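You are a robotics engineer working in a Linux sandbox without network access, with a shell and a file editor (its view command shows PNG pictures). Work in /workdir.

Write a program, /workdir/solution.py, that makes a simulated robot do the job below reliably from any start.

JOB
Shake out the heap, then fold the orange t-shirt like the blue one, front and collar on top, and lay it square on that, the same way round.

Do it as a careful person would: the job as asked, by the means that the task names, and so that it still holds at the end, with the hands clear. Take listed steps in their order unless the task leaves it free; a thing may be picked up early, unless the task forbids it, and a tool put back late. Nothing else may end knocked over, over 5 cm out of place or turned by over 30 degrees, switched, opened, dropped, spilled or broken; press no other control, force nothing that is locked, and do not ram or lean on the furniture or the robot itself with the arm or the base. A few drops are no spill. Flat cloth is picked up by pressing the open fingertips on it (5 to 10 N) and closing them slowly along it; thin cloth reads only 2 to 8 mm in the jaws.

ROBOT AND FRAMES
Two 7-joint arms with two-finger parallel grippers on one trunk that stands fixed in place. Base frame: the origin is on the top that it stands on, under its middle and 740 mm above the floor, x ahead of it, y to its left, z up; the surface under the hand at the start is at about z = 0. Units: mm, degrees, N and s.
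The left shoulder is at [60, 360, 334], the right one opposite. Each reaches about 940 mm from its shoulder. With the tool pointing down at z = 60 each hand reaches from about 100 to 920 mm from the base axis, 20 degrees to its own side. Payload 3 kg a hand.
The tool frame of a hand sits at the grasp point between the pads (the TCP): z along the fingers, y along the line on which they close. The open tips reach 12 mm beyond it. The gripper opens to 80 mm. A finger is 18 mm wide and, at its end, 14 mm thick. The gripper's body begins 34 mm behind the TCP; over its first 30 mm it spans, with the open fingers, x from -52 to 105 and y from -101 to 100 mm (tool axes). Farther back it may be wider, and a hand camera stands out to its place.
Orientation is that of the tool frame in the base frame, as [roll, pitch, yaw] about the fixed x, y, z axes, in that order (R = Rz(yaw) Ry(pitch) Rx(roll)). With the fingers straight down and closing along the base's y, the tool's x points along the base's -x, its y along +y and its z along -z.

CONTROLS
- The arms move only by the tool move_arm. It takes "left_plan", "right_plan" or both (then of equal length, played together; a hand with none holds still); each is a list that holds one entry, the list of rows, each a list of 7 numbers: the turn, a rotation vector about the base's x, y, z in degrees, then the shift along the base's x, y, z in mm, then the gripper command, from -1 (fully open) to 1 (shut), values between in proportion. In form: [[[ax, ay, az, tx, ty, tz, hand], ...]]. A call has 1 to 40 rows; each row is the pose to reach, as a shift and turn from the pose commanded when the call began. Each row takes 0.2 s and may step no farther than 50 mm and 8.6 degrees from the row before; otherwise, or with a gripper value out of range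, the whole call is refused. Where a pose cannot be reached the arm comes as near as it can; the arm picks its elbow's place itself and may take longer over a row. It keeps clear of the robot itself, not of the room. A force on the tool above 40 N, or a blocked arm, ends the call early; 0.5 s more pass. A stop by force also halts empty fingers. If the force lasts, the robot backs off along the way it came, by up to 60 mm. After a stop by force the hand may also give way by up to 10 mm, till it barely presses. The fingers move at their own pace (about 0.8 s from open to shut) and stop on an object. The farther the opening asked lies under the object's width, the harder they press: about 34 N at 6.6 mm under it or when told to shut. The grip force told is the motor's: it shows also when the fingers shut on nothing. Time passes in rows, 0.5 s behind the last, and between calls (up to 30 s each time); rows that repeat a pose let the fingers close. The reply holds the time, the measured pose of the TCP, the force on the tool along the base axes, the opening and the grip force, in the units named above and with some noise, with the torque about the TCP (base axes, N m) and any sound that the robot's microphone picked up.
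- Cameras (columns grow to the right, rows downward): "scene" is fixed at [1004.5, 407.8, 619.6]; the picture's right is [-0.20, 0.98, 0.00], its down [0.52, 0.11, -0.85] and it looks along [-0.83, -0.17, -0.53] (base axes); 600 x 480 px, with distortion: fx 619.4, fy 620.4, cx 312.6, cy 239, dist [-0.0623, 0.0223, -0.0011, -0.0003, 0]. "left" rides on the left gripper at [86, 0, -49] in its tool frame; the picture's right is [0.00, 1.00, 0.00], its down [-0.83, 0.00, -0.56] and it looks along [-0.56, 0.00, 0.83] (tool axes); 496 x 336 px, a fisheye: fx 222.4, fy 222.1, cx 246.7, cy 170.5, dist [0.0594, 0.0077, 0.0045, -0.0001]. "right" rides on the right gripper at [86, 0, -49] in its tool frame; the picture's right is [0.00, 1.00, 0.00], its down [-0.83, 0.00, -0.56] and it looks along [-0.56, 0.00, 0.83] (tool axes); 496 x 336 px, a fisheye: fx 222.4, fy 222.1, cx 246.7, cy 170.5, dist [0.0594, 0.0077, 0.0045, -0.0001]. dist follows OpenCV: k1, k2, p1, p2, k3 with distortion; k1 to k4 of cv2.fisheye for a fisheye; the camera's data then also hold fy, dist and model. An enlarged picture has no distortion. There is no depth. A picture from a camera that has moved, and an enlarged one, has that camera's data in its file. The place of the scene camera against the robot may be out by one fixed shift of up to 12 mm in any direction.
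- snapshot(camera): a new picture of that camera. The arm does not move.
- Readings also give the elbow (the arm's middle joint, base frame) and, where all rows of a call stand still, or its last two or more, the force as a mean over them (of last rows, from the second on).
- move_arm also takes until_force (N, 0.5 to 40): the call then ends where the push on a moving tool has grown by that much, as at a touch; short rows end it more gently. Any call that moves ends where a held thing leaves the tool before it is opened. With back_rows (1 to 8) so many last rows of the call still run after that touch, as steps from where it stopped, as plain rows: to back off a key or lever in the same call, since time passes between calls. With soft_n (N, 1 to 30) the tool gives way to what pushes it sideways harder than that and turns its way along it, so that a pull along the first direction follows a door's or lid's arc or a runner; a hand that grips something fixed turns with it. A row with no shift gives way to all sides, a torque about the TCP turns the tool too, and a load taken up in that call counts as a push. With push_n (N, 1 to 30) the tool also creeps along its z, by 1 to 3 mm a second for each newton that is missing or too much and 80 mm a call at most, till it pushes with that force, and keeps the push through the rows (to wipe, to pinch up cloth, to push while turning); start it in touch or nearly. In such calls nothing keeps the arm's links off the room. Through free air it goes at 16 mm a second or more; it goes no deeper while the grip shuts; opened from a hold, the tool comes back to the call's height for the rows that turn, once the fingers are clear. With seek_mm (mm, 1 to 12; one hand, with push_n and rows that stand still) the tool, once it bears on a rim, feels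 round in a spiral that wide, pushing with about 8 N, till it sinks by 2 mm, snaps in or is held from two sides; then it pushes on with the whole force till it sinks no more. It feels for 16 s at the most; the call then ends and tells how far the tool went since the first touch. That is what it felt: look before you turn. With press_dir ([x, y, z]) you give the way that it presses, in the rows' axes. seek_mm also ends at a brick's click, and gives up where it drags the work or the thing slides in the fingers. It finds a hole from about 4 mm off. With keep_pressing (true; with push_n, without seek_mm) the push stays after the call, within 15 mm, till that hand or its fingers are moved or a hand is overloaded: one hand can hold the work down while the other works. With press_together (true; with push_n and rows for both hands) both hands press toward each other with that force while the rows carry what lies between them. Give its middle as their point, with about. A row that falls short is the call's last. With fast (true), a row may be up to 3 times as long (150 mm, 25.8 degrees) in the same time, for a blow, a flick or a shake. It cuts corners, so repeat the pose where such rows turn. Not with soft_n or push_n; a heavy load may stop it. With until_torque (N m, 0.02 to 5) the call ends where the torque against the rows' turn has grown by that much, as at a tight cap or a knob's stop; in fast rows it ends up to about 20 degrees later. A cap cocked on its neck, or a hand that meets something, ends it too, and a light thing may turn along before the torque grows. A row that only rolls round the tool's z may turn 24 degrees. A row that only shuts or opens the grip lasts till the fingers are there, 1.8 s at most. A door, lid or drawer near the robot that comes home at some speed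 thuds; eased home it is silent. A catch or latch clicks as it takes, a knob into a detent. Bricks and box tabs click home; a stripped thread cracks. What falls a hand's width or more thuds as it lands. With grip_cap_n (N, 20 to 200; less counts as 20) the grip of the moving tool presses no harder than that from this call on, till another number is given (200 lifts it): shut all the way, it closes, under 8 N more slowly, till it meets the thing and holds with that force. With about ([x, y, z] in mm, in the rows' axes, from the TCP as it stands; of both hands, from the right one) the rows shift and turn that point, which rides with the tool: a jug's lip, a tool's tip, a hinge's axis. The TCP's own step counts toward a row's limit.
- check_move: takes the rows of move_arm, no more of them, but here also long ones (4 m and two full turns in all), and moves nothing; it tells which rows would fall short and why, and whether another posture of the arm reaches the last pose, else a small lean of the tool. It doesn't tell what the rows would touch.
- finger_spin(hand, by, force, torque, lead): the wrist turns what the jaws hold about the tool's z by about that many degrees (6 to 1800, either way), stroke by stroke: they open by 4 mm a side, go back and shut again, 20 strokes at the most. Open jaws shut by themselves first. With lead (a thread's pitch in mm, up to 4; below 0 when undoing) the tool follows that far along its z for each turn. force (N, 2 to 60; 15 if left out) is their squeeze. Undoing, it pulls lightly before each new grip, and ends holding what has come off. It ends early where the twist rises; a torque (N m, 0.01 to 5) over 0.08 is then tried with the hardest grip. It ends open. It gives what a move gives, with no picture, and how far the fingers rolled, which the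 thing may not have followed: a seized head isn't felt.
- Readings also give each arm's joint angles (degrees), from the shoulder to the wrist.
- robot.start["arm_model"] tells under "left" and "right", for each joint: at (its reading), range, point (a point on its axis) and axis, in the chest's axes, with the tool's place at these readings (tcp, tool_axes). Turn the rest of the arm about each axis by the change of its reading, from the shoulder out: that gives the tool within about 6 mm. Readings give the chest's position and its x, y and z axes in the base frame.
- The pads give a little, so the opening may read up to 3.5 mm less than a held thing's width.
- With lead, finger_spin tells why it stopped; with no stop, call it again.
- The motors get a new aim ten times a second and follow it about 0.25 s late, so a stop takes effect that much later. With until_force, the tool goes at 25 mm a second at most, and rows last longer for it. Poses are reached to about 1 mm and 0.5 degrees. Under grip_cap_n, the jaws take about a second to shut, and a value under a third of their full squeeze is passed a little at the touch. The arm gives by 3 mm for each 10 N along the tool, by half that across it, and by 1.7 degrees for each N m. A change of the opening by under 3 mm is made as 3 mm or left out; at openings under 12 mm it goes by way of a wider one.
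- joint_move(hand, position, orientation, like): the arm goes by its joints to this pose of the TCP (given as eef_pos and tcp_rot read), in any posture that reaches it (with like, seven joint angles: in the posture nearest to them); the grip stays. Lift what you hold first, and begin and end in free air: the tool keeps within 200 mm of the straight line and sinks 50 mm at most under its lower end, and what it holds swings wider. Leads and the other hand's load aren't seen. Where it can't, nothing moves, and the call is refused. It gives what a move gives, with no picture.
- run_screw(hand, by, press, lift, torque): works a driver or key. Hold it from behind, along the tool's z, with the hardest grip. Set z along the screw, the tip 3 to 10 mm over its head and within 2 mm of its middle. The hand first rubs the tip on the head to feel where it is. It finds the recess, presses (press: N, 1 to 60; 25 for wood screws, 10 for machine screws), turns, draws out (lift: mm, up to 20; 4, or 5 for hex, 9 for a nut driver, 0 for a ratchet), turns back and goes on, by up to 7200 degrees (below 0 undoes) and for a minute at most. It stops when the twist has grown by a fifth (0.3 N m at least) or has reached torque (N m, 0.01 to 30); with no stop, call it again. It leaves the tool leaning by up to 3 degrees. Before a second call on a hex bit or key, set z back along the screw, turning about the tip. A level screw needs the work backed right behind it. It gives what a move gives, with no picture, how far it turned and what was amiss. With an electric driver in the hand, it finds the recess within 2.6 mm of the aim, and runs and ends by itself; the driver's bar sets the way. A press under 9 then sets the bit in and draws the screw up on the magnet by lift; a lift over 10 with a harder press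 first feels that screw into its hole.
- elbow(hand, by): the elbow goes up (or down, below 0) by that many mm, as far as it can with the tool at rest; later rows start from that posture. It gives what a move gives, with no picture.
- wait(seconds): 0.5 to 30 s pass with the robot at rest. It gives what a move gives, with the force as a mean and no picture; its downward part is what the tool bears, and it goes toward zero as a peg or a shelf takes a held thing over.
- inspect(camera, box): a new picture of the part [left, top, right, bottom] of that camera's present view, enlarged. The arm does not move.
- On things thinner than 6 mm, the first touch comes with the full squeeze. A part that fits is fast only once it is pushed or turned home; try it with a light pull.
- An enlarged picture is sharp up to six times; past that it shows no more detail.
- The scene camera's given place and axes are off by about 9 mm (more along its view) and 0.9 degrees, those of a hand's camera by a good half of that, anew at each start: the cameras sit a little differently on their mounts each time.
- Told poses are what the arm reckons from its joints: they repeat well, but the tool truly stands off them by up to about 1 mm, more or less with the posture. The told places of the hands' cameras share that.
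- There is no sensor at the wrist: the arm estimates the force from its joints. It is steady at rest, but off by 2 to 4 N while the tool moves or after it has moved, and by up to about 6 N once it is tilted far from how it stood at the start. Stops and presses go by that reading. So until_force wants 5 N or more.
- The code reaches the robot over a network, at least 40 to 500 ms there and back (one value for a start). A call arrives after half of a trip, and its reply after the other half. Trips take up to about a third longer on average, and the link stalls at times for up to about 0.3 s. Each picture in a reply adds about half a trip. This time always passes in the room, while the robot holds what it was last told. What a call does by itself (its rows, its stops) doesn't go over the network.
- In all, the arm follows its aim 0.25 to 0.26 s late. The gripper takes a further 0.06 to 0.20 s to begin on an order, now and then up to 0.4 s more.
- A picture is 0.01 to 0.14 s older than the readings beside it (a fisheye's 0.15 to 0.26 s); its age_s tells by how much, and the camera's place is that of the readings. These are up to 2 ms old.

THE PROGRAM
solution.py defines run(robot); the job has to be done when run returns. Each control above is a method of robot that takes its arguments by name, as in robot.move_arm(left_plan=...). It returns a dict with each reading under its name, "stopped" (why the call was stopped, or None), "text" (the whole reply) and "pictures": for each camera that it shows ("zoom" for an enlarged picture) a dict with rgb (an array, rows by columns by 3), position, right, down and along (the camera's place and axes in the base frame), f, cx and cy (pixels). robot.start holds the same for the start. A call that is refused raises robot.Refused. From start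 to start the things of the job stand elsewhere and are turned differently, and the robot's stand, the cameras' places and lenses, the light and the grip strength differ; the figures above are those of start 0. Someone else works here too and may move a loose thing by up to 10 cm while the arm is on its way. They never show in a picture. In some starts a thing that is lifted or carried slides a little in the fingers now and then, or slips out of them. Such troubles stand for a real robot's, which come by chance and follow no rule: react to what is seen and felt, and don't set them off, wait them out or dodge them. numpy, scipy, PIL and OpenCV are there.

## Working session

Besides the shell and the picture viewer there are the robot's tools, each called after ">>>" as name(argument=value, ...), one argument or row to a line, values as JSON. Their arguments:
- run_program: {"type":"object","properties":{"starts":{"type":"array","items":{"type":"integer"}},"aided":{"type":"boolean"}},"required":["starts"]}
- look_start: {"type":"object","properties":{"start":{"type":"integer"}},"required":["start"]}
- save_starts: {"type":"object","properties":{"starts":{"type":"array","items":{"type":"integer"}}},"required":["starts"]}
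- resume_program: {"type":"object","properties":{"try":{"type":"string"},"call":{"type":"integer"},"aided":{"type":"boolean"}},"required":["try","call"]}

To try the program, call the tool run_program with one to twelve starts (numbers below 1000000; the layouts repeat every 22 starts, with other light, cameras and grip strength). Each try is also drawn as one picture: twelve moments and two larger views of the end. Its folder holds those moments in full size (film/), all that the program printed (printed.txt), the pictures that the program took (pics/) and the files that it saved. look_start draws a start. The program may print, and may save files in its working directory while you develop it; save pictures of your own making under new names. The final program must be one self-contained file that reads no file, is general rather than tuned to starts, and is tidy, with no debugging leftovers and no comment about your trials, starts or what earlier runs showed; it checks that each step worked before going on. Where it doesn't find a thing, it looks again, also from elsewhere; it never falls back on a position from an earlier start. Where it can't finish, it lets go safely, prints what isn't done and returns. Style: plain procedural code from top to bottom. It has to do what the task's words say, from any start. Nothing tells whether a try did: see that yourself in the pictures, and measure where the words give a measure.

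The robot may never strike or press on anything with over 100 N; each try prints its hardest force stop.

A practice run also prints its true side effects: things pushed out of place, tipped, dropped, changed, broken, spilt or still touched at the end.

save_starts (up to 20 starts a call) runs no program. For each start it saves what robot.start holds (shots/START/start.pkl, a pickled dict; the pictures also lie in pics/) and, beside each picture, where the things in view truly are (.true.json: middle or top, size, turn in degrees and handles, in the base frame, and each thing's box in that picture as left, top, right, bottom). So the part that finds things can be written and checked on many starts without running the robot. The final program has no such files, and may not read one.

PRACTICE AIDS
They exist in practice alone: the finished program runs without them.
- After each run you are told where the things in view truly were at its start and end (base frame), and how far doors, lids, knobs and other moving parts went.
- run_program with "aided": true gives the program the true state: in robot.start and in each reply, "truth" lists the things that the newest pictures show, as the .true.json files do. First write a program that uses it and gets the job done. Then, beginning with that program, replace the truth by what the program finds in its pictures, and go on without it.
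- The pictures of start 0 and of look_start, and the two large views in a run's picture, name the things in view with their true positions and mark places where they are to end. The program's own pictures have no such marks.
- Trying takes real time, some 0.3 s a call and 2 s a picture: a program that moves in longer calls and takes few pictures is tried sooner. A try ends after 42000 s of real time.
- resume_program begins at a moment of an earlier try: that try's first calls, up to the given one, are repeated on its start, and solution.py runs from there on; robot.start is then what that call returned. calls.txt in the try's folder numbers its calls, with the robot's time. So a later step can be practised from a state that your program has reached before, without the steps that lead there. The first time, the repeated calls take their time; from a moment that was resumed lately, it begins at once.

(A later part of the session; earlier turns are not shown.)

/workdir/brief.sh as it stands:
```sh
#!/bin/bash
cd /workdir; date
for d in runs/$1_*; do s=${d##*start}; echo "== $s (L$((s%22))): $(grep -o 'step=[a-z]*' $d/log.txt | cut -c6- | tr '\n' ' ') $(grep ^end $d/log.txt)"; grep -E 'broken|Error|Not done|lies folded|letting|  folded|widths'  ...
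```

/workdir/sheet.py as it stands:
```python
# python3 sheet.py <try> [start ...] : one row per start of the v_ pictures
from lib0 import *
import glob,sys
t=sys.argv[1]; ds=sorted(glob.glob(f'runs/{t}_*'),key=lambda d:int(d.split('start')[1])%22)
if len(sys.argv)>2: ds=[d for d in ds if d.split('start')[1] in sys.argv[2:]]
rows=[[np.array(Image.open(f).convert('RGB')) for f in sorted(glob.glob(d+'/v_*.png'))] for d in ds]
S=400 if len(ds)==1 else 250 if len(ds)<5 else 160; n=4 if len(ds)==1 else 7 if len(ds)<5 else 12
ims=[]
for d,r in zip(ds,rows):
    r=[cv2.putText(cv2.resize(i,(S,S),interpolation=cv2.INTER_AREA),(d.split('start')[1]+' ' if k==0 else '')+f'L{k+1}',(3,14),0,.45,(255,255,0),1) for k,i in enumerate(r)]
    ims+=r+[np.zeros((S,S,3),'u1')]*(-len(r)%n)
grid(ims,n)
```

>>> run_program(
  starts=[22,23,24,25,27,28,29,31,32,34,36,41],
  aided=true,
)

```text
start 22: the program ran to its end; ended at 342 s after 210 calls; force stops 1, the hardest at 48 N; side effects: none; picture: runs/019_start22/film.png
truly, at the start (base frame, mm): orange t-shirt middle [400.0, 246.0, 33.0], its own corners (two of the hem, then the upper outer ends) [[334.0, 166.0, 3.0], [413.0, 207.0, 1.0], [496.0, 218.0, 4.0], [322.0, 308.0, 1.0]], the middle of its top edge [459.0, 328.0, 11.0], 23% lying open; folded blue t-shirt middle [537.0, -4.0, 30.0], turned 136.0 degrees; folded yellow t-shirt middle [536.0, -12.0, 10.0], turned 133.0 degrees
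truly, at the end (base frame, mm): orange t-shirt middle [391.0, -38.0, 10.0], its own corners (two of the hem, then the upper outer ends) [[265.0, 157.0, 2.0], [218.0, -115.0, 2.0], [443.0, -263.0, 18.0], [566.0, 101.0, 24.0]], the middle of its top edge [393.0, -49.0, 34.0], 70% lying open; folded yellow t-shirt middle [561.0, -21.0, 10.0], turned 132.0 degrees; folded blue t-shirt middle [592.0, -29.0, 30.0], turned 141.0 degrees; sewing board middle [440.0, -114.0, -157.0], turned -135.0 degrees

start 23: the program ran to its end; ended at 339 s after 147 calls; force stops 0; side effects: none; picture: runs/019_start23/film.png
truly, at the start (base frame, mm): orange t-shirt middle [390.0, -398.0, 33.0], its own corners (two of the hem, then the upper outer ends) [[303.0, -340.0, 3.0], [352.0, -414.0, 1.0], [372.0, -496.0, 4.0], [444.0, -313.0, 1.0]], the middle of its top edge [478.0, -447.0, 11.0], 23% lying open; folded blue t-shirt middle [181.0, -566.0, 30.0], turned 58.0 degrees; folded yellow t-shirt middle [171.0, -570.0, 10.0], turned 56.0 degrees
truly, at the end (base frame, mm): orange t-shirt middle [393.0, -177.0, 7.0], its own corners (two of the hem, then the upper outer ends) [[453.0, -322.0, 20.0], [306.0, -100.0, 19.0], [345.0, -19.0, 2.0], [533.0, -256.0, 8.0]], the middle of its top edge [504.0, -75.0, 2.0], 68% lying open; folded blue t-shirt middle [181.0, -566.0, 30.0], turned 58.0 degrees; folded yellow t-shirt middle [171.0, -570.0, 10.0], turned 56.0 degrees

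start 24: the program ran to its end; ended at 346 s after 178 calls; force stops 0; side effects: none; picture: runs/019_start24/film.png
truly, at the start (base frame, mm): orange t-shirt middle [556.0, -365.0, 33.0], its own corners (two of the hem, then the upper outer ends) [[458.0, -330.0, 3.0], [523.0, -391.0, 1.0], [562.0, -465.0, 4.0], [587.0, -270.0, 1.0]], the middle of its top edge [653.0, -393.0, 11.0], 23% lying open; folded blue t-shirt middle [311.0, -499.0, 30.0], turned 44.0 degrees; folded yellow t-shirt middle [303.0, -498.0, 10.0], turned 41.0 degrees
truly, at the end (base frame, mm): orange t-shirt middle [425.0, -48.0, 6.0], its own corners (two of the hem, then the upper outer ends) [[306.0, -203.0, 4.0], [288.0, 78.0, 14.0], [500.0, 110.0, 1.0], [492.0, -212.0, 9.0]], the middle of its top edge [596.0, -37.0, 2.0], 83% lying open; folded blue t-shirt middle [311.0, -499.0, 30.0], turned 44.0 degrees; folded yellow t-shirt middle [303.0, -498.0, 10.0], turned 41.0 degrees

start 25: the program ran to its end; ended at 348 s after 196 calls; force stops 3, the hardest at 52 N; side effects: toddler pile was pushed out of place; picture: runs/019_start25/film.png
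truly, at the start (base frame, mm): orange t-shirt middle [188.0, 156.0, 33.0], its own corners (two of the hem, then the upper outer ends) [[152.0, 58.0, 3.0], [213.0, 123.0, 1.0], [288.0, 161.0, 4.0], [93.0, 189.0, 1.0]], the middle of its top edge [216.0, 253.0, 11.0], 23% lying open; folded blue t-shirt middle [394.0, 12.0, 30.0], turned 151.0 degrees; folded yellow t-shirt middle [398.0, 2.0, 10.0], turned 148.0 degrees
truly, at the end (base frame, mm): orange t-shirt middle [436.0, 106.0, 20.0], its own corners (two of the hem, then the upper outer ends) [[394.0, -95.0, 22.0], [278.0, 74.0, 5.0], [347.0, 252.0, 11.0], [574.0, 17.0, 1.0]], the middle of its top edge [511.0, 162.0, 10.0], 59% lying open; folded blue t-shirt middle [406.0, 81.0, 33.0], turned 126.0 degrees; folded yellow t-shirt middle [397.0, 4.0, 10.0], turned 141.0 degrees

start 27: the program ran to its end; ended at 333 s after 180 calls; force stops 3, the hardest at 60 N; side effects: toddler pile tipped; toddler pile was pushed out of place; picture: runs/019_start27/film.png
truly, at the start (base frame, mm): orange t-shirt middle [339.0, 199.0, 33.0], its own corners (two of the hem, then the upper outer ends) [[306.0, 101.0, 3.0], [365.0, 168.0, 1.0], [438.0, 208.0, 4.0], [243.0, 228.0, 1.0]], the middle of its top edge [363.0, 297.0, 11.0], 23% lying open; folded blue t-shirt middle [514.0, -11.0, 30.0], turned 128.0 degrees; folded yellow t-shirt middle [514.0, -18.0, 10.0], turned 126.0 degrees
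truly, at the end (base frame, mm): orange t-shirt middle [444.0, 29.0, 19.0], its own corners (two of the hem, then the upper outer ends) [[605.0, -147.0, 44.0], [386.0, -22.0, 10.0], [506.0, 215.0, 8.0], [330.0, -136.0, 10.0]], the middle of its top edge [318.0, 99.0, 2.0], 59% lying open; folded blue t-shirt middle [545.0, -134.0, 30.0], turned -30.0 degrees; folded yellow t-shirt middle [553.0, -24.0, 19.0], turned 122.0 degrees; sewing board middle [369.0, -185.0, -157.0], turned -135.0 degrees

start 28: the program ran to its end; ended at 331 s after 175 calls; force stops 1, the hardest at 40 N; side effects: toddler pile tipped; toddler pile on the floor; toddler pile was pushed out of place; toddler pile was pushed out of place; picture: runs/019_start28/film.png
truly, at the start (base frame, mm): orange t-shirt middle [367.0, 222.0, 33.0], its own corners (two of the hem, then the upper outer ends) [[318.0, 130.0, 3.0], [387.0, 186.0, 1.0], [467.0, 213.0, 4.0], [278.0, 268.0, 1.0]], the middle of its top edge [409.0, 314.0, 11.0], 23% lying open; folded blue t-shirt middle [513.0, -7.0, 30.0], turned 146.0 degrees; folded yellow t-shirt middle [517.0, -17.0, 10.0], turned 144.0 degrees
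truly, at the end (base frame, mm): orange t-shirt middle [413.0, -43.0, 15.0], its own corners (two of the hem, then the upper outer ends) [[410.0, 144.0, 20.0], [545.0, -97.0, 47.0], [440.0, -147.0, 33.0], [210.0, 42.0, 3.0]], the middle of its top edge [309.0, -176.0, 2.0], 67% lying open; folded yellow t-shirt middle [532.0, -66.0, 10.0], turned 133.0 degrees

start 29: the program ran to its end; ended at 339 s after 155 calls; force stops 1, the hardest at 52 N; side effects: toddler pile was pushed out of place; picture: runs/019_start29/film.png
truly, at the start (base frame, mm): orange t-shirt middle [332.0, 256.0, 33.0], its own corners (two of the hem, then the upper outer ends) [[314.0, 153.0, 3.0], [362.0, 228.0, 1.0], [429.0, 279.0, 4.0], [232.0, 271.0, 1.0]], the middle of its top edge [342.0, 357.0, 11.0], 23% lying open; folded blue t-shirt middle [431.0, -3.0, 30.0], turned 133.0 degrees; folded yellow t-shirt middle [431.0, -10.0, 10.0], turned 131.0 degrees
truly, at the end (base frame, mm): orange t-shirt middle [353.0, -16.0, 22.0], its own corners (two of the hem, then the upper outer ends) [[360.0, -135.0, 2.0], [385.0, -156.0, 21.0], [421.0, 76.0, 16.0], [313.0, 57.0, 38.0]], the middle of its top edge [356.0, 65.0, 8.0], 36% lying open; folded yellow t-shirt middle [443.0, -25.0, 23.0], turned 146.0 degrees; folded blue t-shirt middle [547.0, -22.0, 30.0], turned 140.0 degrees; sewing board middle [334.0, -150.0, -157.0], turned -135.0 degrees; brick play board middle [334.0, -150.0, -271.0], turned -135.0 degrees

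start 31: the program ran to its end; ended at 108 s after 72 calls; force stops 1, the hardest at 79 N; side effects: none; picture: runs/019_start31/film.png
truly, at the start (base frame, mm): orange t-shirt middle [316.0, 286.0, 33.0], its own corners (two of the hem, then the upper outer ends) [[266.0, 194.0, 3.0], [336.0, 249.0, 1.0], [416.0, 276.0, 4.0], [227.0, 332.0, 1.0]], the middle of its top edge [358.0, 377.0, 11.0], 23% lying open; folded blue t-shirt middle [419.0, 40.0, 30.0], turned 118.0 degrees; folded yellow t-shirt middle [419.0, 35.0, 10.0], turned 115.0 degrees
truly, at the end (base frame, mm): orange t-shirt middle [345.0, 34.0, 33.0], its own corners (two of the hem, then the upper outer ends) [[344.0, -12.0, 22.0], [230.0, -112.0, 2.0], [294.0, -124.0, 1.0], [428.0, 228.0, 6.0]], the middle of its top edge [383.0, 15.0, 42.0], 39% lying open; folded blue t-shirt middle [426.0, 78.0, 30.0], turned 103.0 degrees

start 32: the program ran to its end; ended at 254 s after 142 calls; force stops 0; side effects: none; picture: runs/019_start32/film.png
truly, at the start (base frame, mm): orange t-shirt middle [363.0, 434.0, 33.0], its own corners (two of the hem, then the upper outer ends) [[416.0, 344.0, 3.0], [404.0, 433.0, 1.0], [422.0, 515.0, 4.0], [277.0, 381.0, 1.0]], the middle of its top edge [305.0, 517.0, 11.0], 23% lying open; folded blue t-shirt middle [584.0, 299.0, 30.0], turned 175.0 degrees; folded yellow t-shirt middle [589.0, 294.0, 10.0], turned 172.0 degrees
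truly, at the end (base frame, mm): orange t-shirt middle [421.0, 12.0, 5.0], its own corners (two of the hem, then the upper outer ends) [[218.0, -124.0, 14.0], [249.0, 151.0, 2.0], [500.0, 137.0, 4.0], [500.0, -164.0, 15.0]], the middle of its top edge [597.0, 16.0, 2.0], 91% lying open; folded blue t-shirt middle [584.0, 299.0, 30.0], turned 175.0 degrees; folded yellow t-shirt middle [589.0, 294.0, 10.0], turned 172.0 degrees; sewing board middle [592.0, 130.0, -157.0], turned -90.0 degrees

start 34: the program ran to its end; ended at 346 s after 184 calls; force stops 1, the hardest at 44 N; side effects: none; picture: runs/019_start34/film.png
truly, at the start (base frame, mm): orange t-shirt middle [284.0, 293.0, 33.0], its own corners (two of the hem, then the upper outer ends) [[216.0, 214.0, 3.0], [296.0, 253.0, 1.0], [380.0, 263.0, 4.0], [207.0, 356.0, 1.0]], the middle of its top edge [345.0, 374.0, 11.0], 23% lying open; folded blue t-shirt middle [415.0, 55.0, 30.0], turned 143.0 degrees; folded yellow t-shirt middle [418.0, 45.0, 10.0], turned 140.0 degrees
truly, at the end (base frame, mm): orange t-shirt middle [438.0, -36.0, 30.0], its own corners (two of the hem, then the upper outer ends) [[407.0, -87.0, 60.0], [340.0, -75.0, 30.0], [384.0, 134.0, 18.0], [544.0, 58.0, 42.0]], the middle of its top edge [559.0, 14.0, 5.0], 48% lying open; folded blue t-shirt middle [421.0, 29.0, 30.0], turned 124.0 degrees; folded yellow t-shirt middle [424.0, 34.0, 10.0], turned 132.0 degrees

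start 36: the program ran to its end; ended at 352 s after 168 calls; force stops 0; side effects: toddler pile on the floor; toddler pile was pushed out of place; toddler pile was pushed out of place; picture: runs/019_start36/film.png
truly, at the start (base frame, mm): orange t-shirt middle [321.0, 176.0, 33.0], its own corners (two of the hem, then the upper outer ends) [[246.0, 104.0, 3.0], [329.0, 135.0, 1.0], [413.0, 136.0, 4.0], [250.0, 247.0, 1.0]], the middle of its top edge [389.0, 250.0, 11.0], 23% lying open; folded blue t-shirt middle [488.0, -26.0, 30.0], turned 135.0 degrees; folded yellow t-shirt middle [488.0, -34.0, 10.0], turned 133.0 degrees
truly, at the end (base frame, mm): orange t-shirt middle [412.0, 16.0, 8.0], its own corners (two of the hem, then the upper outer ends) [[254.0, 110.0, 13.0], [295.0, -132.0, 13.0], [506.0, -108.0, 1.0], [507.0, 139.0, 17.0]], the middle of its top edge [543.0, 62.0, 3.0], 69% lying open; folded yellow t-shirt middle [671.0, -15.0, -7.0], turned 168.0 degrees

start 41: the program ran to its end; ended at 349 s after 189 calls; force stops 0; side effects: none; picture: runs/019_start41/film.png
truly, at the start (base frame, mm): orange t-shirt middle [345.0, 123.0, 33.0], its own corners (two of the hem, then the upper outer ends) [[270.0, 50.0, 3.0], [353.0, 82.0, 1.0], [437.0, 84.0, 4.0], [273.0, 193.0, 1.0]], the middle of its top edge [412.0, 198.0, 11.0], 23% lying open; folded blue t-shirt middle [527.0, -7.0, 30.0], turned 139.0 degrees; folded yellow t-shirt middle [527.0, -16.0, 10.0], turned 136.0 degrees
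truly, at the end (base frame, mm): orange t-shirt middle [304.0, -132.0, 20.0], its own corners (two of the hem, then the upper outer ends) [[207.0, -83.0, 1.0], [155.0, -119.0, 27.0], [279.0, -183.0, 17.0], [428.0, -172.0, 1.0]], the middle of its top edge [439.0, -212.0, 14.0], 30% lying open; folded yellow t-shirt middle [581.0, -28.0, 10.0], turned 139.0 degrees; folded blue t-shirt middle [603.0, -32.0, 30.0], turned 139.0 degrees
```

```bash
cd /workdir; ./brief.sh 019 7; python3 sheet.py 019 22
```

```text
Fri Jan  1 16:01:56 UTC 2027
== 22 (L0):    heap tip ends sleeves sleeves sleeves sleeves sleeves sleeves sleeves sleeves sleeves sleeves sleeves sleeves sleeves  end t=341 real=1295
     15 step broken off: the left hand holds no cloth
    if now["reply"]["time"] - now["robot"].start["time"] > LIMIT: raise SystemError("dev time limit")
SystemError: dev time limit
== 23 (L1):  heap tip ends sleeves sleeves hem tip ends sleeves hem hem  end t=339 real=1690
step broken off: a hand fell short
    if now["reply"]["time"] - now["robot"].start["time"] > LIMIT: raise SystemError("dev time limit")
SystemError: dev time limit
== 24 (L2):  heap sleeves side hem sleeves sleeves hem hem hem hem hem hem hem hem  end t=346 real=1666
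step broken off: the sleeves do not lie folded
step broken off: stopped in row 5 (right hand): the arm was blocked; the commanded pose is now the measured one
step broken off: a hand fell short
step broken off: stopped in row 1 (right hand): the arm was blocked (arm near the robot's body); the commanded pose is now the measured one
    if now["reply"]["time"] - now["robot"].start["time"] > LIMIT: raise SystemError("dev time limit")
SystemError: dev time limit
== 25 (L3):  heap tip ends sleeves sleeves sleeves tip ends tip tip tip tip tip tip tip  end t=348 real=2058
step broken off: stopped in row 8 (right hand): the force on the tool passed its limit at 52 N (the readings are from after the stop); the commanded p
step broken off: stopped in row 8 (right hand): the force on the tool passed its limit at 49 N (the readings are from after the stop); the commanded p
step broken off: the left hand holds no cloth
step broken off: stopped in row 5 (right hand): the arm was blocked (upper arm on the robot's body); the commanded pose is now the measured one
step broken off: stopped in row 8 (left hand): the force on the tool passed its limit at 49 N (the readings are from after the stop); the commanded po
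step broken off: a hand fell short
    if now["reply"]["time"] - now["robot"].start["time"] > LIMIT: raise SystemError("dev time limit")
== 27 (L5):  heap tip ends ends sleeves hem hem tip ends ends tip tip tip tip  end t=333 real=1739
step broken off: stopped in row 7 (left hand): the arm was blocked (forearm on the robot's body); the commanded pose is now the measured one
step broken off: the right hand holds no cloth
step broken off: stopped in row 8 (right hand): the force on the tool passed its limit at 50 N (the readings are from after the stop); the commanded p
step broken off: stopped in row 8 (left hand): the force on the tool passed its limit at 45 N (the readings are from after the stop); the commanded po
step broken off: stopped in row 8 (right hand): the force on the tool passed its limit at 60 N (the readings are from after the stop); the commanded p
    if now["reply"]["time"] - now["robot"].start["time"] > LIMIT: raise SystemError("dev time limit")
SystemError: dev time limit
== 28 (L6):  heap tip tip ends ends hem hem hem tip sleeves hem hem sleeves sleeves  end t=331 real=1705
step broken off: stopped in row 8 (left hand): the force on the tool passed its limit at 40 N (the readings are from after the stop); the commanded po
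      2 step broken off: a hand fell short
   widths [[97, 102, 100], [106, 109, 107]] (517,43)@-9
step broken off: the right hand holds no cloth
    if now["reply"]["time"] - now["robot"].start["time"] > LIMIT: raise SystemError("dev time limit")
SystemError: dev time limit
== 29 (L7):  heap tip sleeves sleeves tip sleeves tip ends sleeves sleeves sleeves sleeves  end t=339 real=1724
      4 step broken off: the left hand holds no cloth
    if now["reply"]["time"] - now["robot"].start["time"] > LIMIT: raise SystemError("dev time limit")
SystemError: dev time limit
== 31 (L9):    end t=108 real=241
step broken off: a hand fell short
step broken off: stopped in row 8 (right hand): the force on the tool passed its limit at 79 N (the readings are from after the stop); the commanded p
     20 step broken off: stopped in row 1 (right hand): the arm was blocked (forearm on something outside); the commanded pose is now the measured one
Not done: the orange t-shirt does not lie neatly folded on the blue one.
== 32 (L10):   heap tip ends hem side hem  end t=254 real=962
step broken off: no room for the move
     11 step broken off: a hand fell short
while letting go: no room for the move
step broken off: a hand fell short
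while letting go: no room for the move
step broken off: a hand fell short
while letting go: no room for the move
== 34 (L12):    heap tip ends ends tip tip tip tip tip side sleeves sleeves tip  end t=346 real=1864
      2 step broken off: a hand fell short
step broken off: stopped in row 3 (right hand): the held thing left the tool; the commanded pose is now the measured one
step broken off: the left hand holds no cloth
step broken off: stopped in row 2 (left hand): the force on the tool passed its limit at 44 N (the readings are from after the stop); the commanded po
step broken off: a hand fell short
step broken off: the left hand holds no cloth
while letting go: stopped in row 1 (left hand): the arm was blocked (forearm on the other arm); the commanded pose is now the measured one
== 36 (L14):  heap tip ends sleeves sleeves hem tip ends hem hem hem side side  end t=351 real=1764
step broken off: the right hand holds no cloth
step broken off: stopped in row 8 (left hand): the arm was blocked (forearm on the robot's body); the commanded pose is now the measured one
while letting go: stopped in row 2 (left hand): the arm was blocked; the commanded pose is now the measured one
    if now["reply"]["time"] - now["robot"].start["time"] > LIMIT: raise SystemError("dev time limit")
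SystemError: dev time limit
== 41 (L19):   heap tip ends sleeves hem tip tip ends tip tip ends sleeves sleeves hem  end t=349 real=1780
step broken off: the left hand holds no cloth
step broken off: stopped in row 6 (right hand): the arm was blocked (forearm on the robot's body); the commanded pose is now the measured one
step broken off: a hand fell short
    if now["reply"]["time"] - now["robot"].start["time"] > LIMIT: raise SystemError("dev time limit")
SystemError: dev time limit
```

View /tmp/m.png

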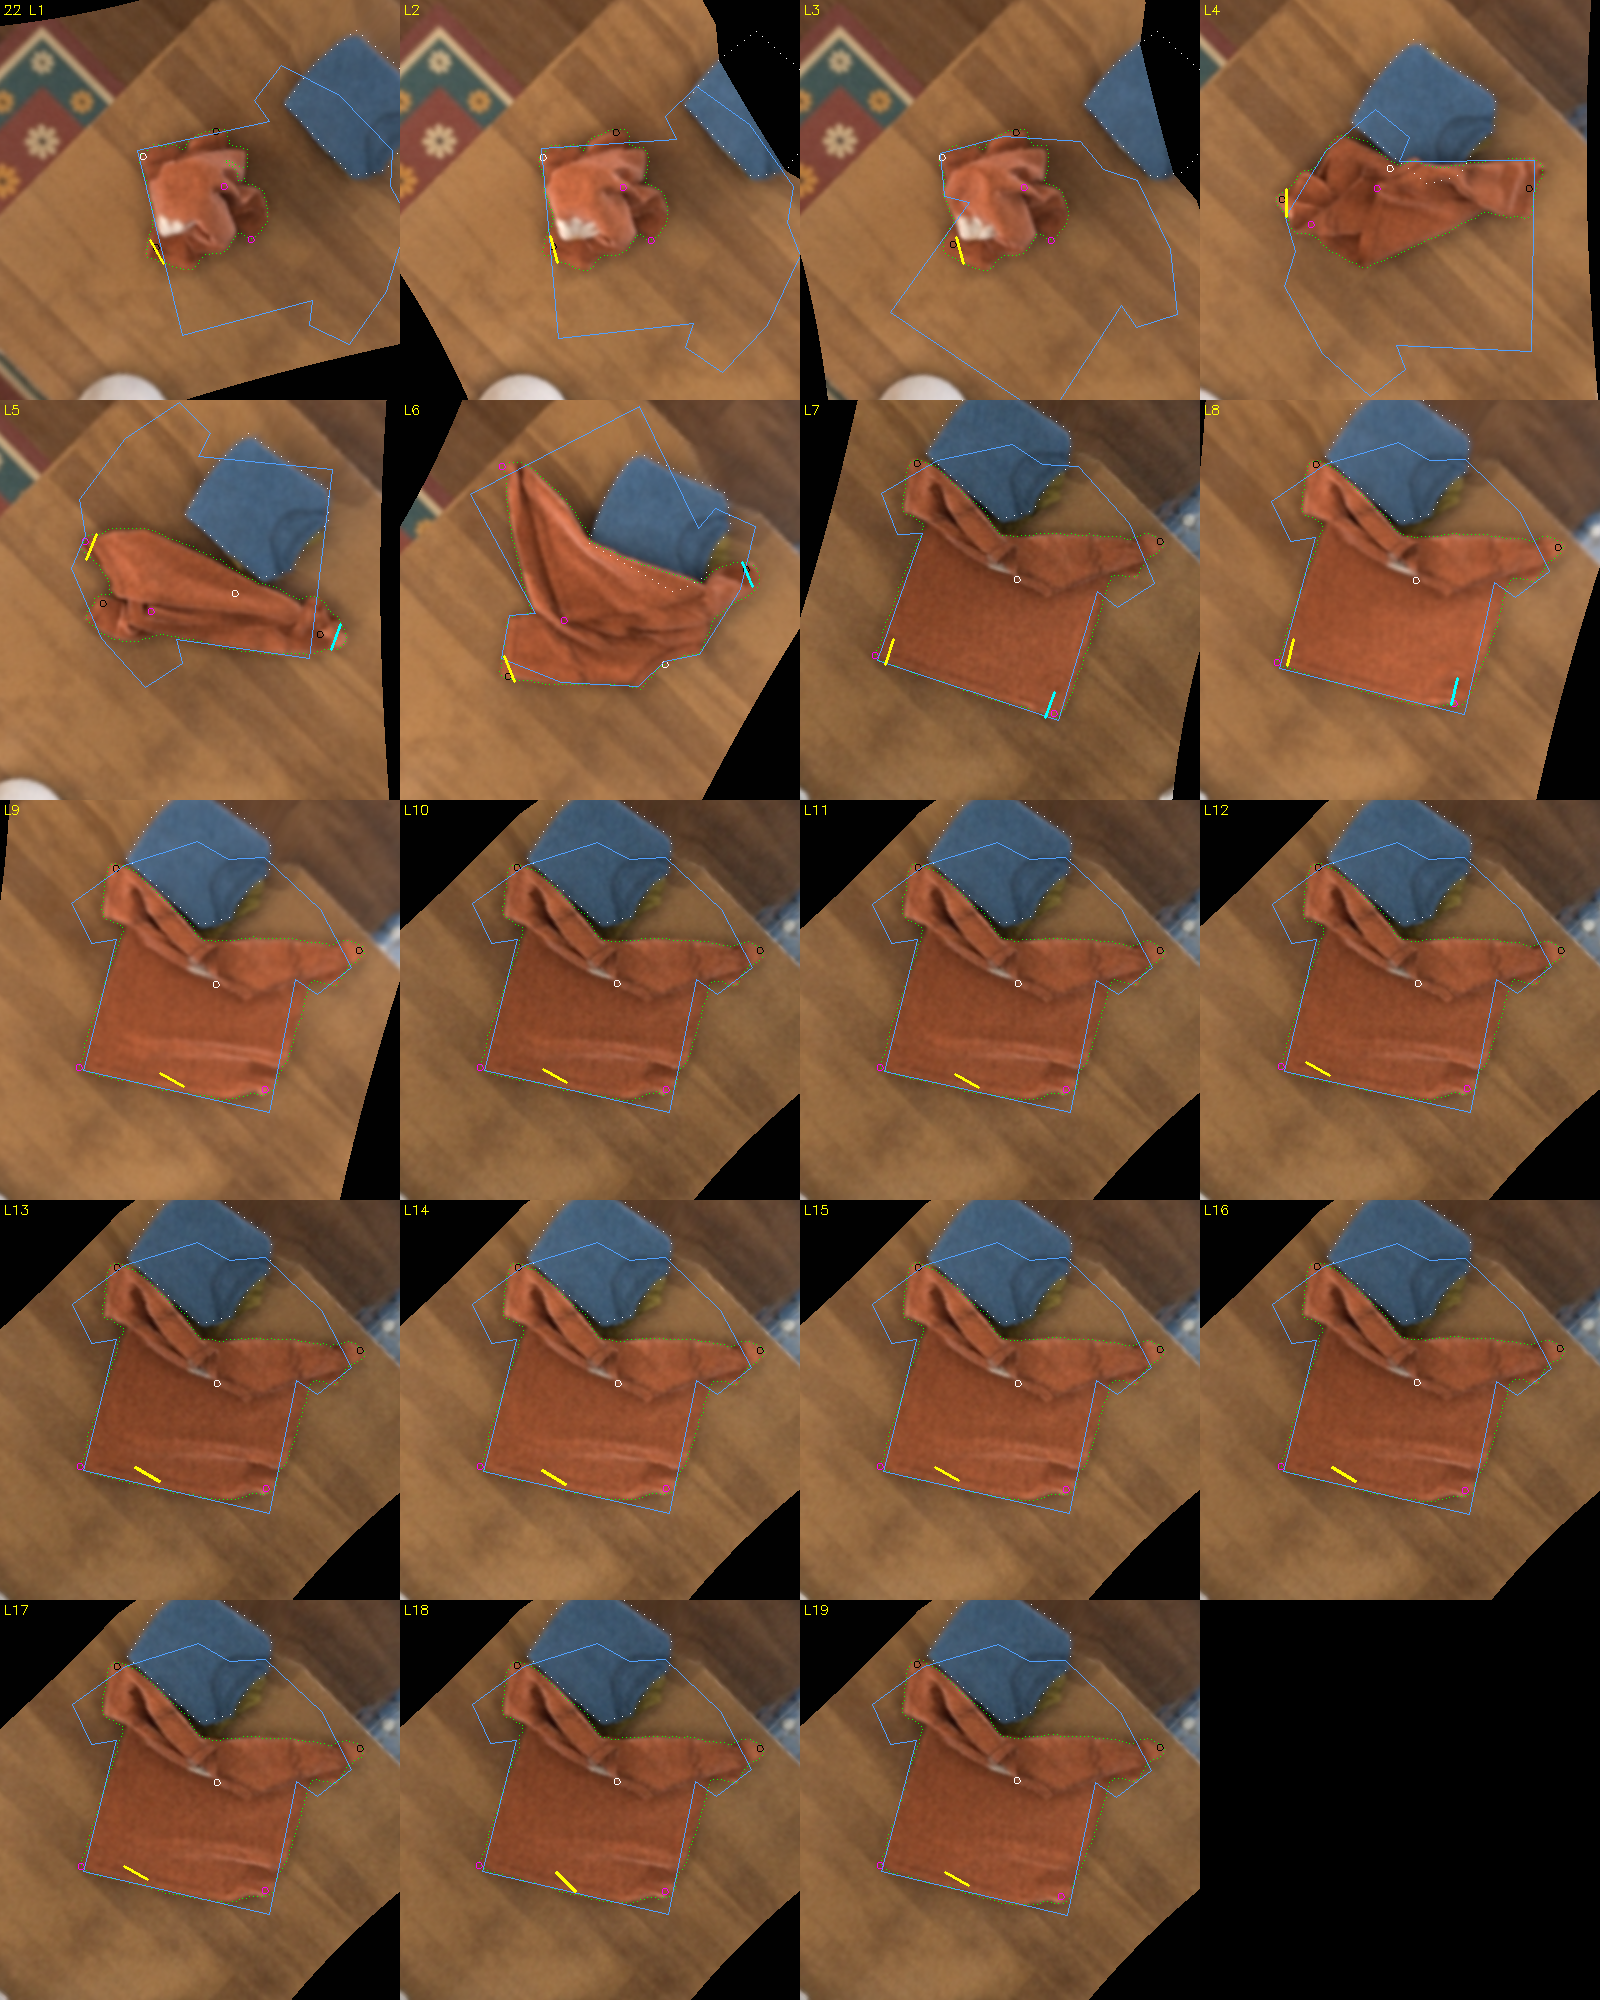

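```bash
cd /workdir; cut -c1-230 runs/019_start22/log.txt | head -70; head -30 runs/019_start22/calls.txt | cut -c1-200
```

```text
survey t=10 (395.1655592469546+243.60575858250277j) ('(535,-1)@-134', 42, [650.0, 257.0, 257.0, 530.0], [[6.5, 1.8, -3.1, -0.2, 0.1, -0.4], [-2.5, 4.5, 2.5, -0.0, 0.2, 0.2]])
   pile (534,2)@-134
L1 t=19 real=34 call=15 step=None mid (394,244) area 28 print 975 whole True
   fit (417,-58)@-76 all 0.17 hem 0.44 top 0.00 shoulders 0.00
step broken off: the left hand holds no cloth
   put_down t=28 l[299, 299, 19, -60, -18] op 0.0 r[430, -401, 320, 45, 0] op 80.2 ["left joints allow a turn about the tool's z of: [220.0, -120.0]"]
L2 t=34 real=118 call=25 step=None mid (396,244) area 28 print 1538 whole True
   fit (363,-53)@-85 all 0.17 hem 0.49 top 0.00 shoulders 0.00
step broken off: the left hand holds no cloth
   put_down t=43 l[301, 308, 19, -75, -21] op 0.4 r[430, -400, 320, 45, 0] op 80.2 ["left joints allow a turn about the tool's z of: [210.0, -120.0]"]
L3 t=48 real=200 call=35 step=None mid (396,244) area 28 print 1538 whole True
   fit (453,80)@-34 all 0.17 hem 0.00 top 0.24 shoulders 0.05
   pinch t=57 l[300, 298, 18, -75, -22] op 1.5
   release t=67 l[458, -167, 22, -90, 0] op 1.1
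   pile (541,-5)@-127
L4 t=71 real=320 call=46 step=heap mid (413,36) area 45 print 0 whole True
   fit (334,208)@89 all 0.26 hem 0.33 top 0.17 shoulders 0.17
   pinch t=80 l[388, 205, 15, -90, 0] op 3.0
   release t=89 l[362, -100, 22, -90, 0] op 3.0
L5 t=93 real=441 call=57 step=tip mid (402,89) area 46 print 0 whole True
   fit (500,275)@83 all 0.19 hem 0.16 top 0.13 shoulders 0.16
   pinch t=101 l[462, 256, 17, -110, 0] op 3.4 r[327, -108, 14, 70, 1] op 5.3
   release t=109 l[652, 220, 22, -117, 0] op 3.4 r[471, -130, 21, 63, 0] op 4.6
   pile (575,-8)@-118
L6 t=114 real=564 call=68 step=ends mid (461,86) area 67 print 0 whole True
   fit (354,-18)@-153 all 0.36 hem 0.02 top 0.59 shoulders 0.96
   pinch t=123 l[339, 212, 18, -68, 0] op 1.9 r[479, -144, 24, 112, 0] op 3.0
   elbow off right 148 [136.0, -134.0, 405.0, 68.0, 0.0, 0.0, -0.0] [43.7, -65.6, 18.3, 155.0, 16.4, 89.4, -17.0]
   release t=131 l[577, 93, 61, -112, 0] op 1.9 r[437, -255, 22, 68, 0] op 3.0
   pile (589,-26)@-129
L7 t=136 real=669 call=79 step=sleeves mid (362,-22) area 85 print 0 whole True
   fit (579,-91)@-18 all 0.41 hem 0.95 top 0.04 shoulders 0.00
step broken off: the left hand holds no cloth
   put_down t=145 l[303, 136, 20, -108, 0] op 0.0 r[222, -104, 15, 71, 0] op 3.4 ["left joints allow a turn about the tool's z of: [190.0, -240.0]", "right joints allow a turn about the tool's z of: [190.0, -260.0]"]
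L8 t=154 real=737 call=91 step=sleeves mid (364,-24) area 84 print 338 whole True
   fit (587,-73)@-14 all 0.41 hem 0.92 top 0.10 shoulders 0.00
step broken off: the left hand holds no cloth
   put_down t=164 l[303, 134, 16, -103, 0] op 0.0 r[244, -111, 14, 77, 0] op 4.2 ["left joints allow a turn about the tool's z of: [200.0, -230.0]", "right joints allow a turn about the tool's z of: [200.0, -250.0]"]
L9 t=175 real=838 call=103 step=sleeves mid (370,-23) area 82 print 269 whole True
   fit (595,-71)@-13 all 0.39 hem 0.79 top 0.12 shoulders 0.00
step broken off: the left hand holds no cloth
   put_down t=184 l[240, 0, 19, -30, 0] op 0.0 r[430, -400, 321, 45, 0] op 79.8 ["left joints allow a turn about the tool's z of: [290.0, -130.0]"]
L10 t=191 real=877 call=113 step=sleeves mid (370,-21) area 81 print 0 whole True
   fit (594,-70)@-13 all 0.40 hem 0.80 top 0.12 shoulders 0.00
step broken off: the left hand holds no cloth
   put_down t=200 l[244, 28, 17, -30, 0] op 0.0 r[430, -400, 320, 45, 0] op 79.8 ["left joints allow a turn about the tool's z of: [290.0, -140.0]"]
L11 t=206 real=924 call=123 step=sleeves mid (369,-21) area 82 print 106 whole True
   fit (594,-69)@-13 all 0.39 hem 0.79 top 0.11 shoulders 0.00
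step broken off: the left hand holds no cloth
   put_down t=215 l[238, 10, 18, -30, 0] op 0.0 r[430, -400, 320, 45, 0] op 79.8 ["left joints allow a turn about the tool's z of: [290.0, -130.0]"]
L12 t=221 real=967 call=133 step=sleeves mid (369,-21) area 81 print 188 whole True
   fit (593,-68)@-13 all 0.40 hem 0.80 top 0.12 shoulders 0.00
step broken off: the left hand holds no cloth
   put_down t=230 l[255, 85, 18, -30, 0] op 0.0 r[430, -401, 320, 45, 0] op 79.8 ["left joints allow a turn about the tool's z of: [290.0, -140.0]"]
L13 t=236 real=1007 call=143 step=sleeves mid (369,-21) area 82 print 0 whole True
   fit (593,-70)@-13 all 0.39 hem 0.80 top 0.10 shoulders 0.00
step broken off: the left hand holds no cloth
   put_down t=245 l[247, 40, 18, -30, 0] op 0.0 r[430, -400, 320, 45, 0] op 79.8 ["left joints allow a turn about the tool's z of: [290.0, -140.0]"]
L14 t=251 real=1043 call=153 step=sleeves mid (369,-21) area 82 print 106 whole True
   fit (593,-69)@-13 all 0.39 hem 0.80 top 0.10 shoulders 0.00
   pinch t=260 l[242, 30, 16, -30, 0] op 1.1
step broken off: the left hand holds no cloth
   put_down t=263 l[302, -106, 536, -90, 0] op 0.0 r[429, -399, 319, 45, 0] op 79.8 ["left joints allow a turn about the tool's z of: [180.0, -140.0]"]
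L15 t=267 real=1069 call=163 step=sleeves mid (368,-21) area 82 print 106 whole True
   fit (592,-69)@-13 all 0.39 hem 0.81 top 0.11 shoulders 0.00
step broken off: the left hand holds no cloth
   put_down t=277 l[247, 41, 16, -30, 0] op 0.0 r[430, -400, 319, 45, 0] op 79.8 ["left joints allow a turn about the tool's z of: [290.0, -140.0]"]
L16 t=283 real=1117 call=173 step=sleeves mid (367,-21) area 82 print 106 whole True
   fit (590,-70)@-13 all 0.40 hem 0.83 top 0.11 shoulders 0.00
step broken off: the left hand holds no cloth
1 1.5 s move_arm
2 2.7 s wait
3 3.0 s snapshot
4 3.4 s snapshot
5 5.4 s move_arm
6 6.8 s wait
7 7.0 s snapshot
8 7.4 s snapshot
9 9.5 s move_arm
10 10.7 s wait
11 11.0 s snapshot
12 11.3 s snapshot
13 18.6 s move_arm
14 19.9 s wait
15 20.1 s snapshot
16 23.1 s move_arm
17 24.6 s move_arm
18 25.9 s move_arm
19 28.3 s move_arm
20 29.5 s wait
21 30.9 s move_arm
22 32.4 s move_arm
23 34.0 s move_arm
24 35.2 s wait
25 35.5 s snapshot
26 37.8 s move_arm
27 39.2 s move_arm
28 40.3 s move_arm
29 42.7 s move_arm
30 43.9 s wait
```

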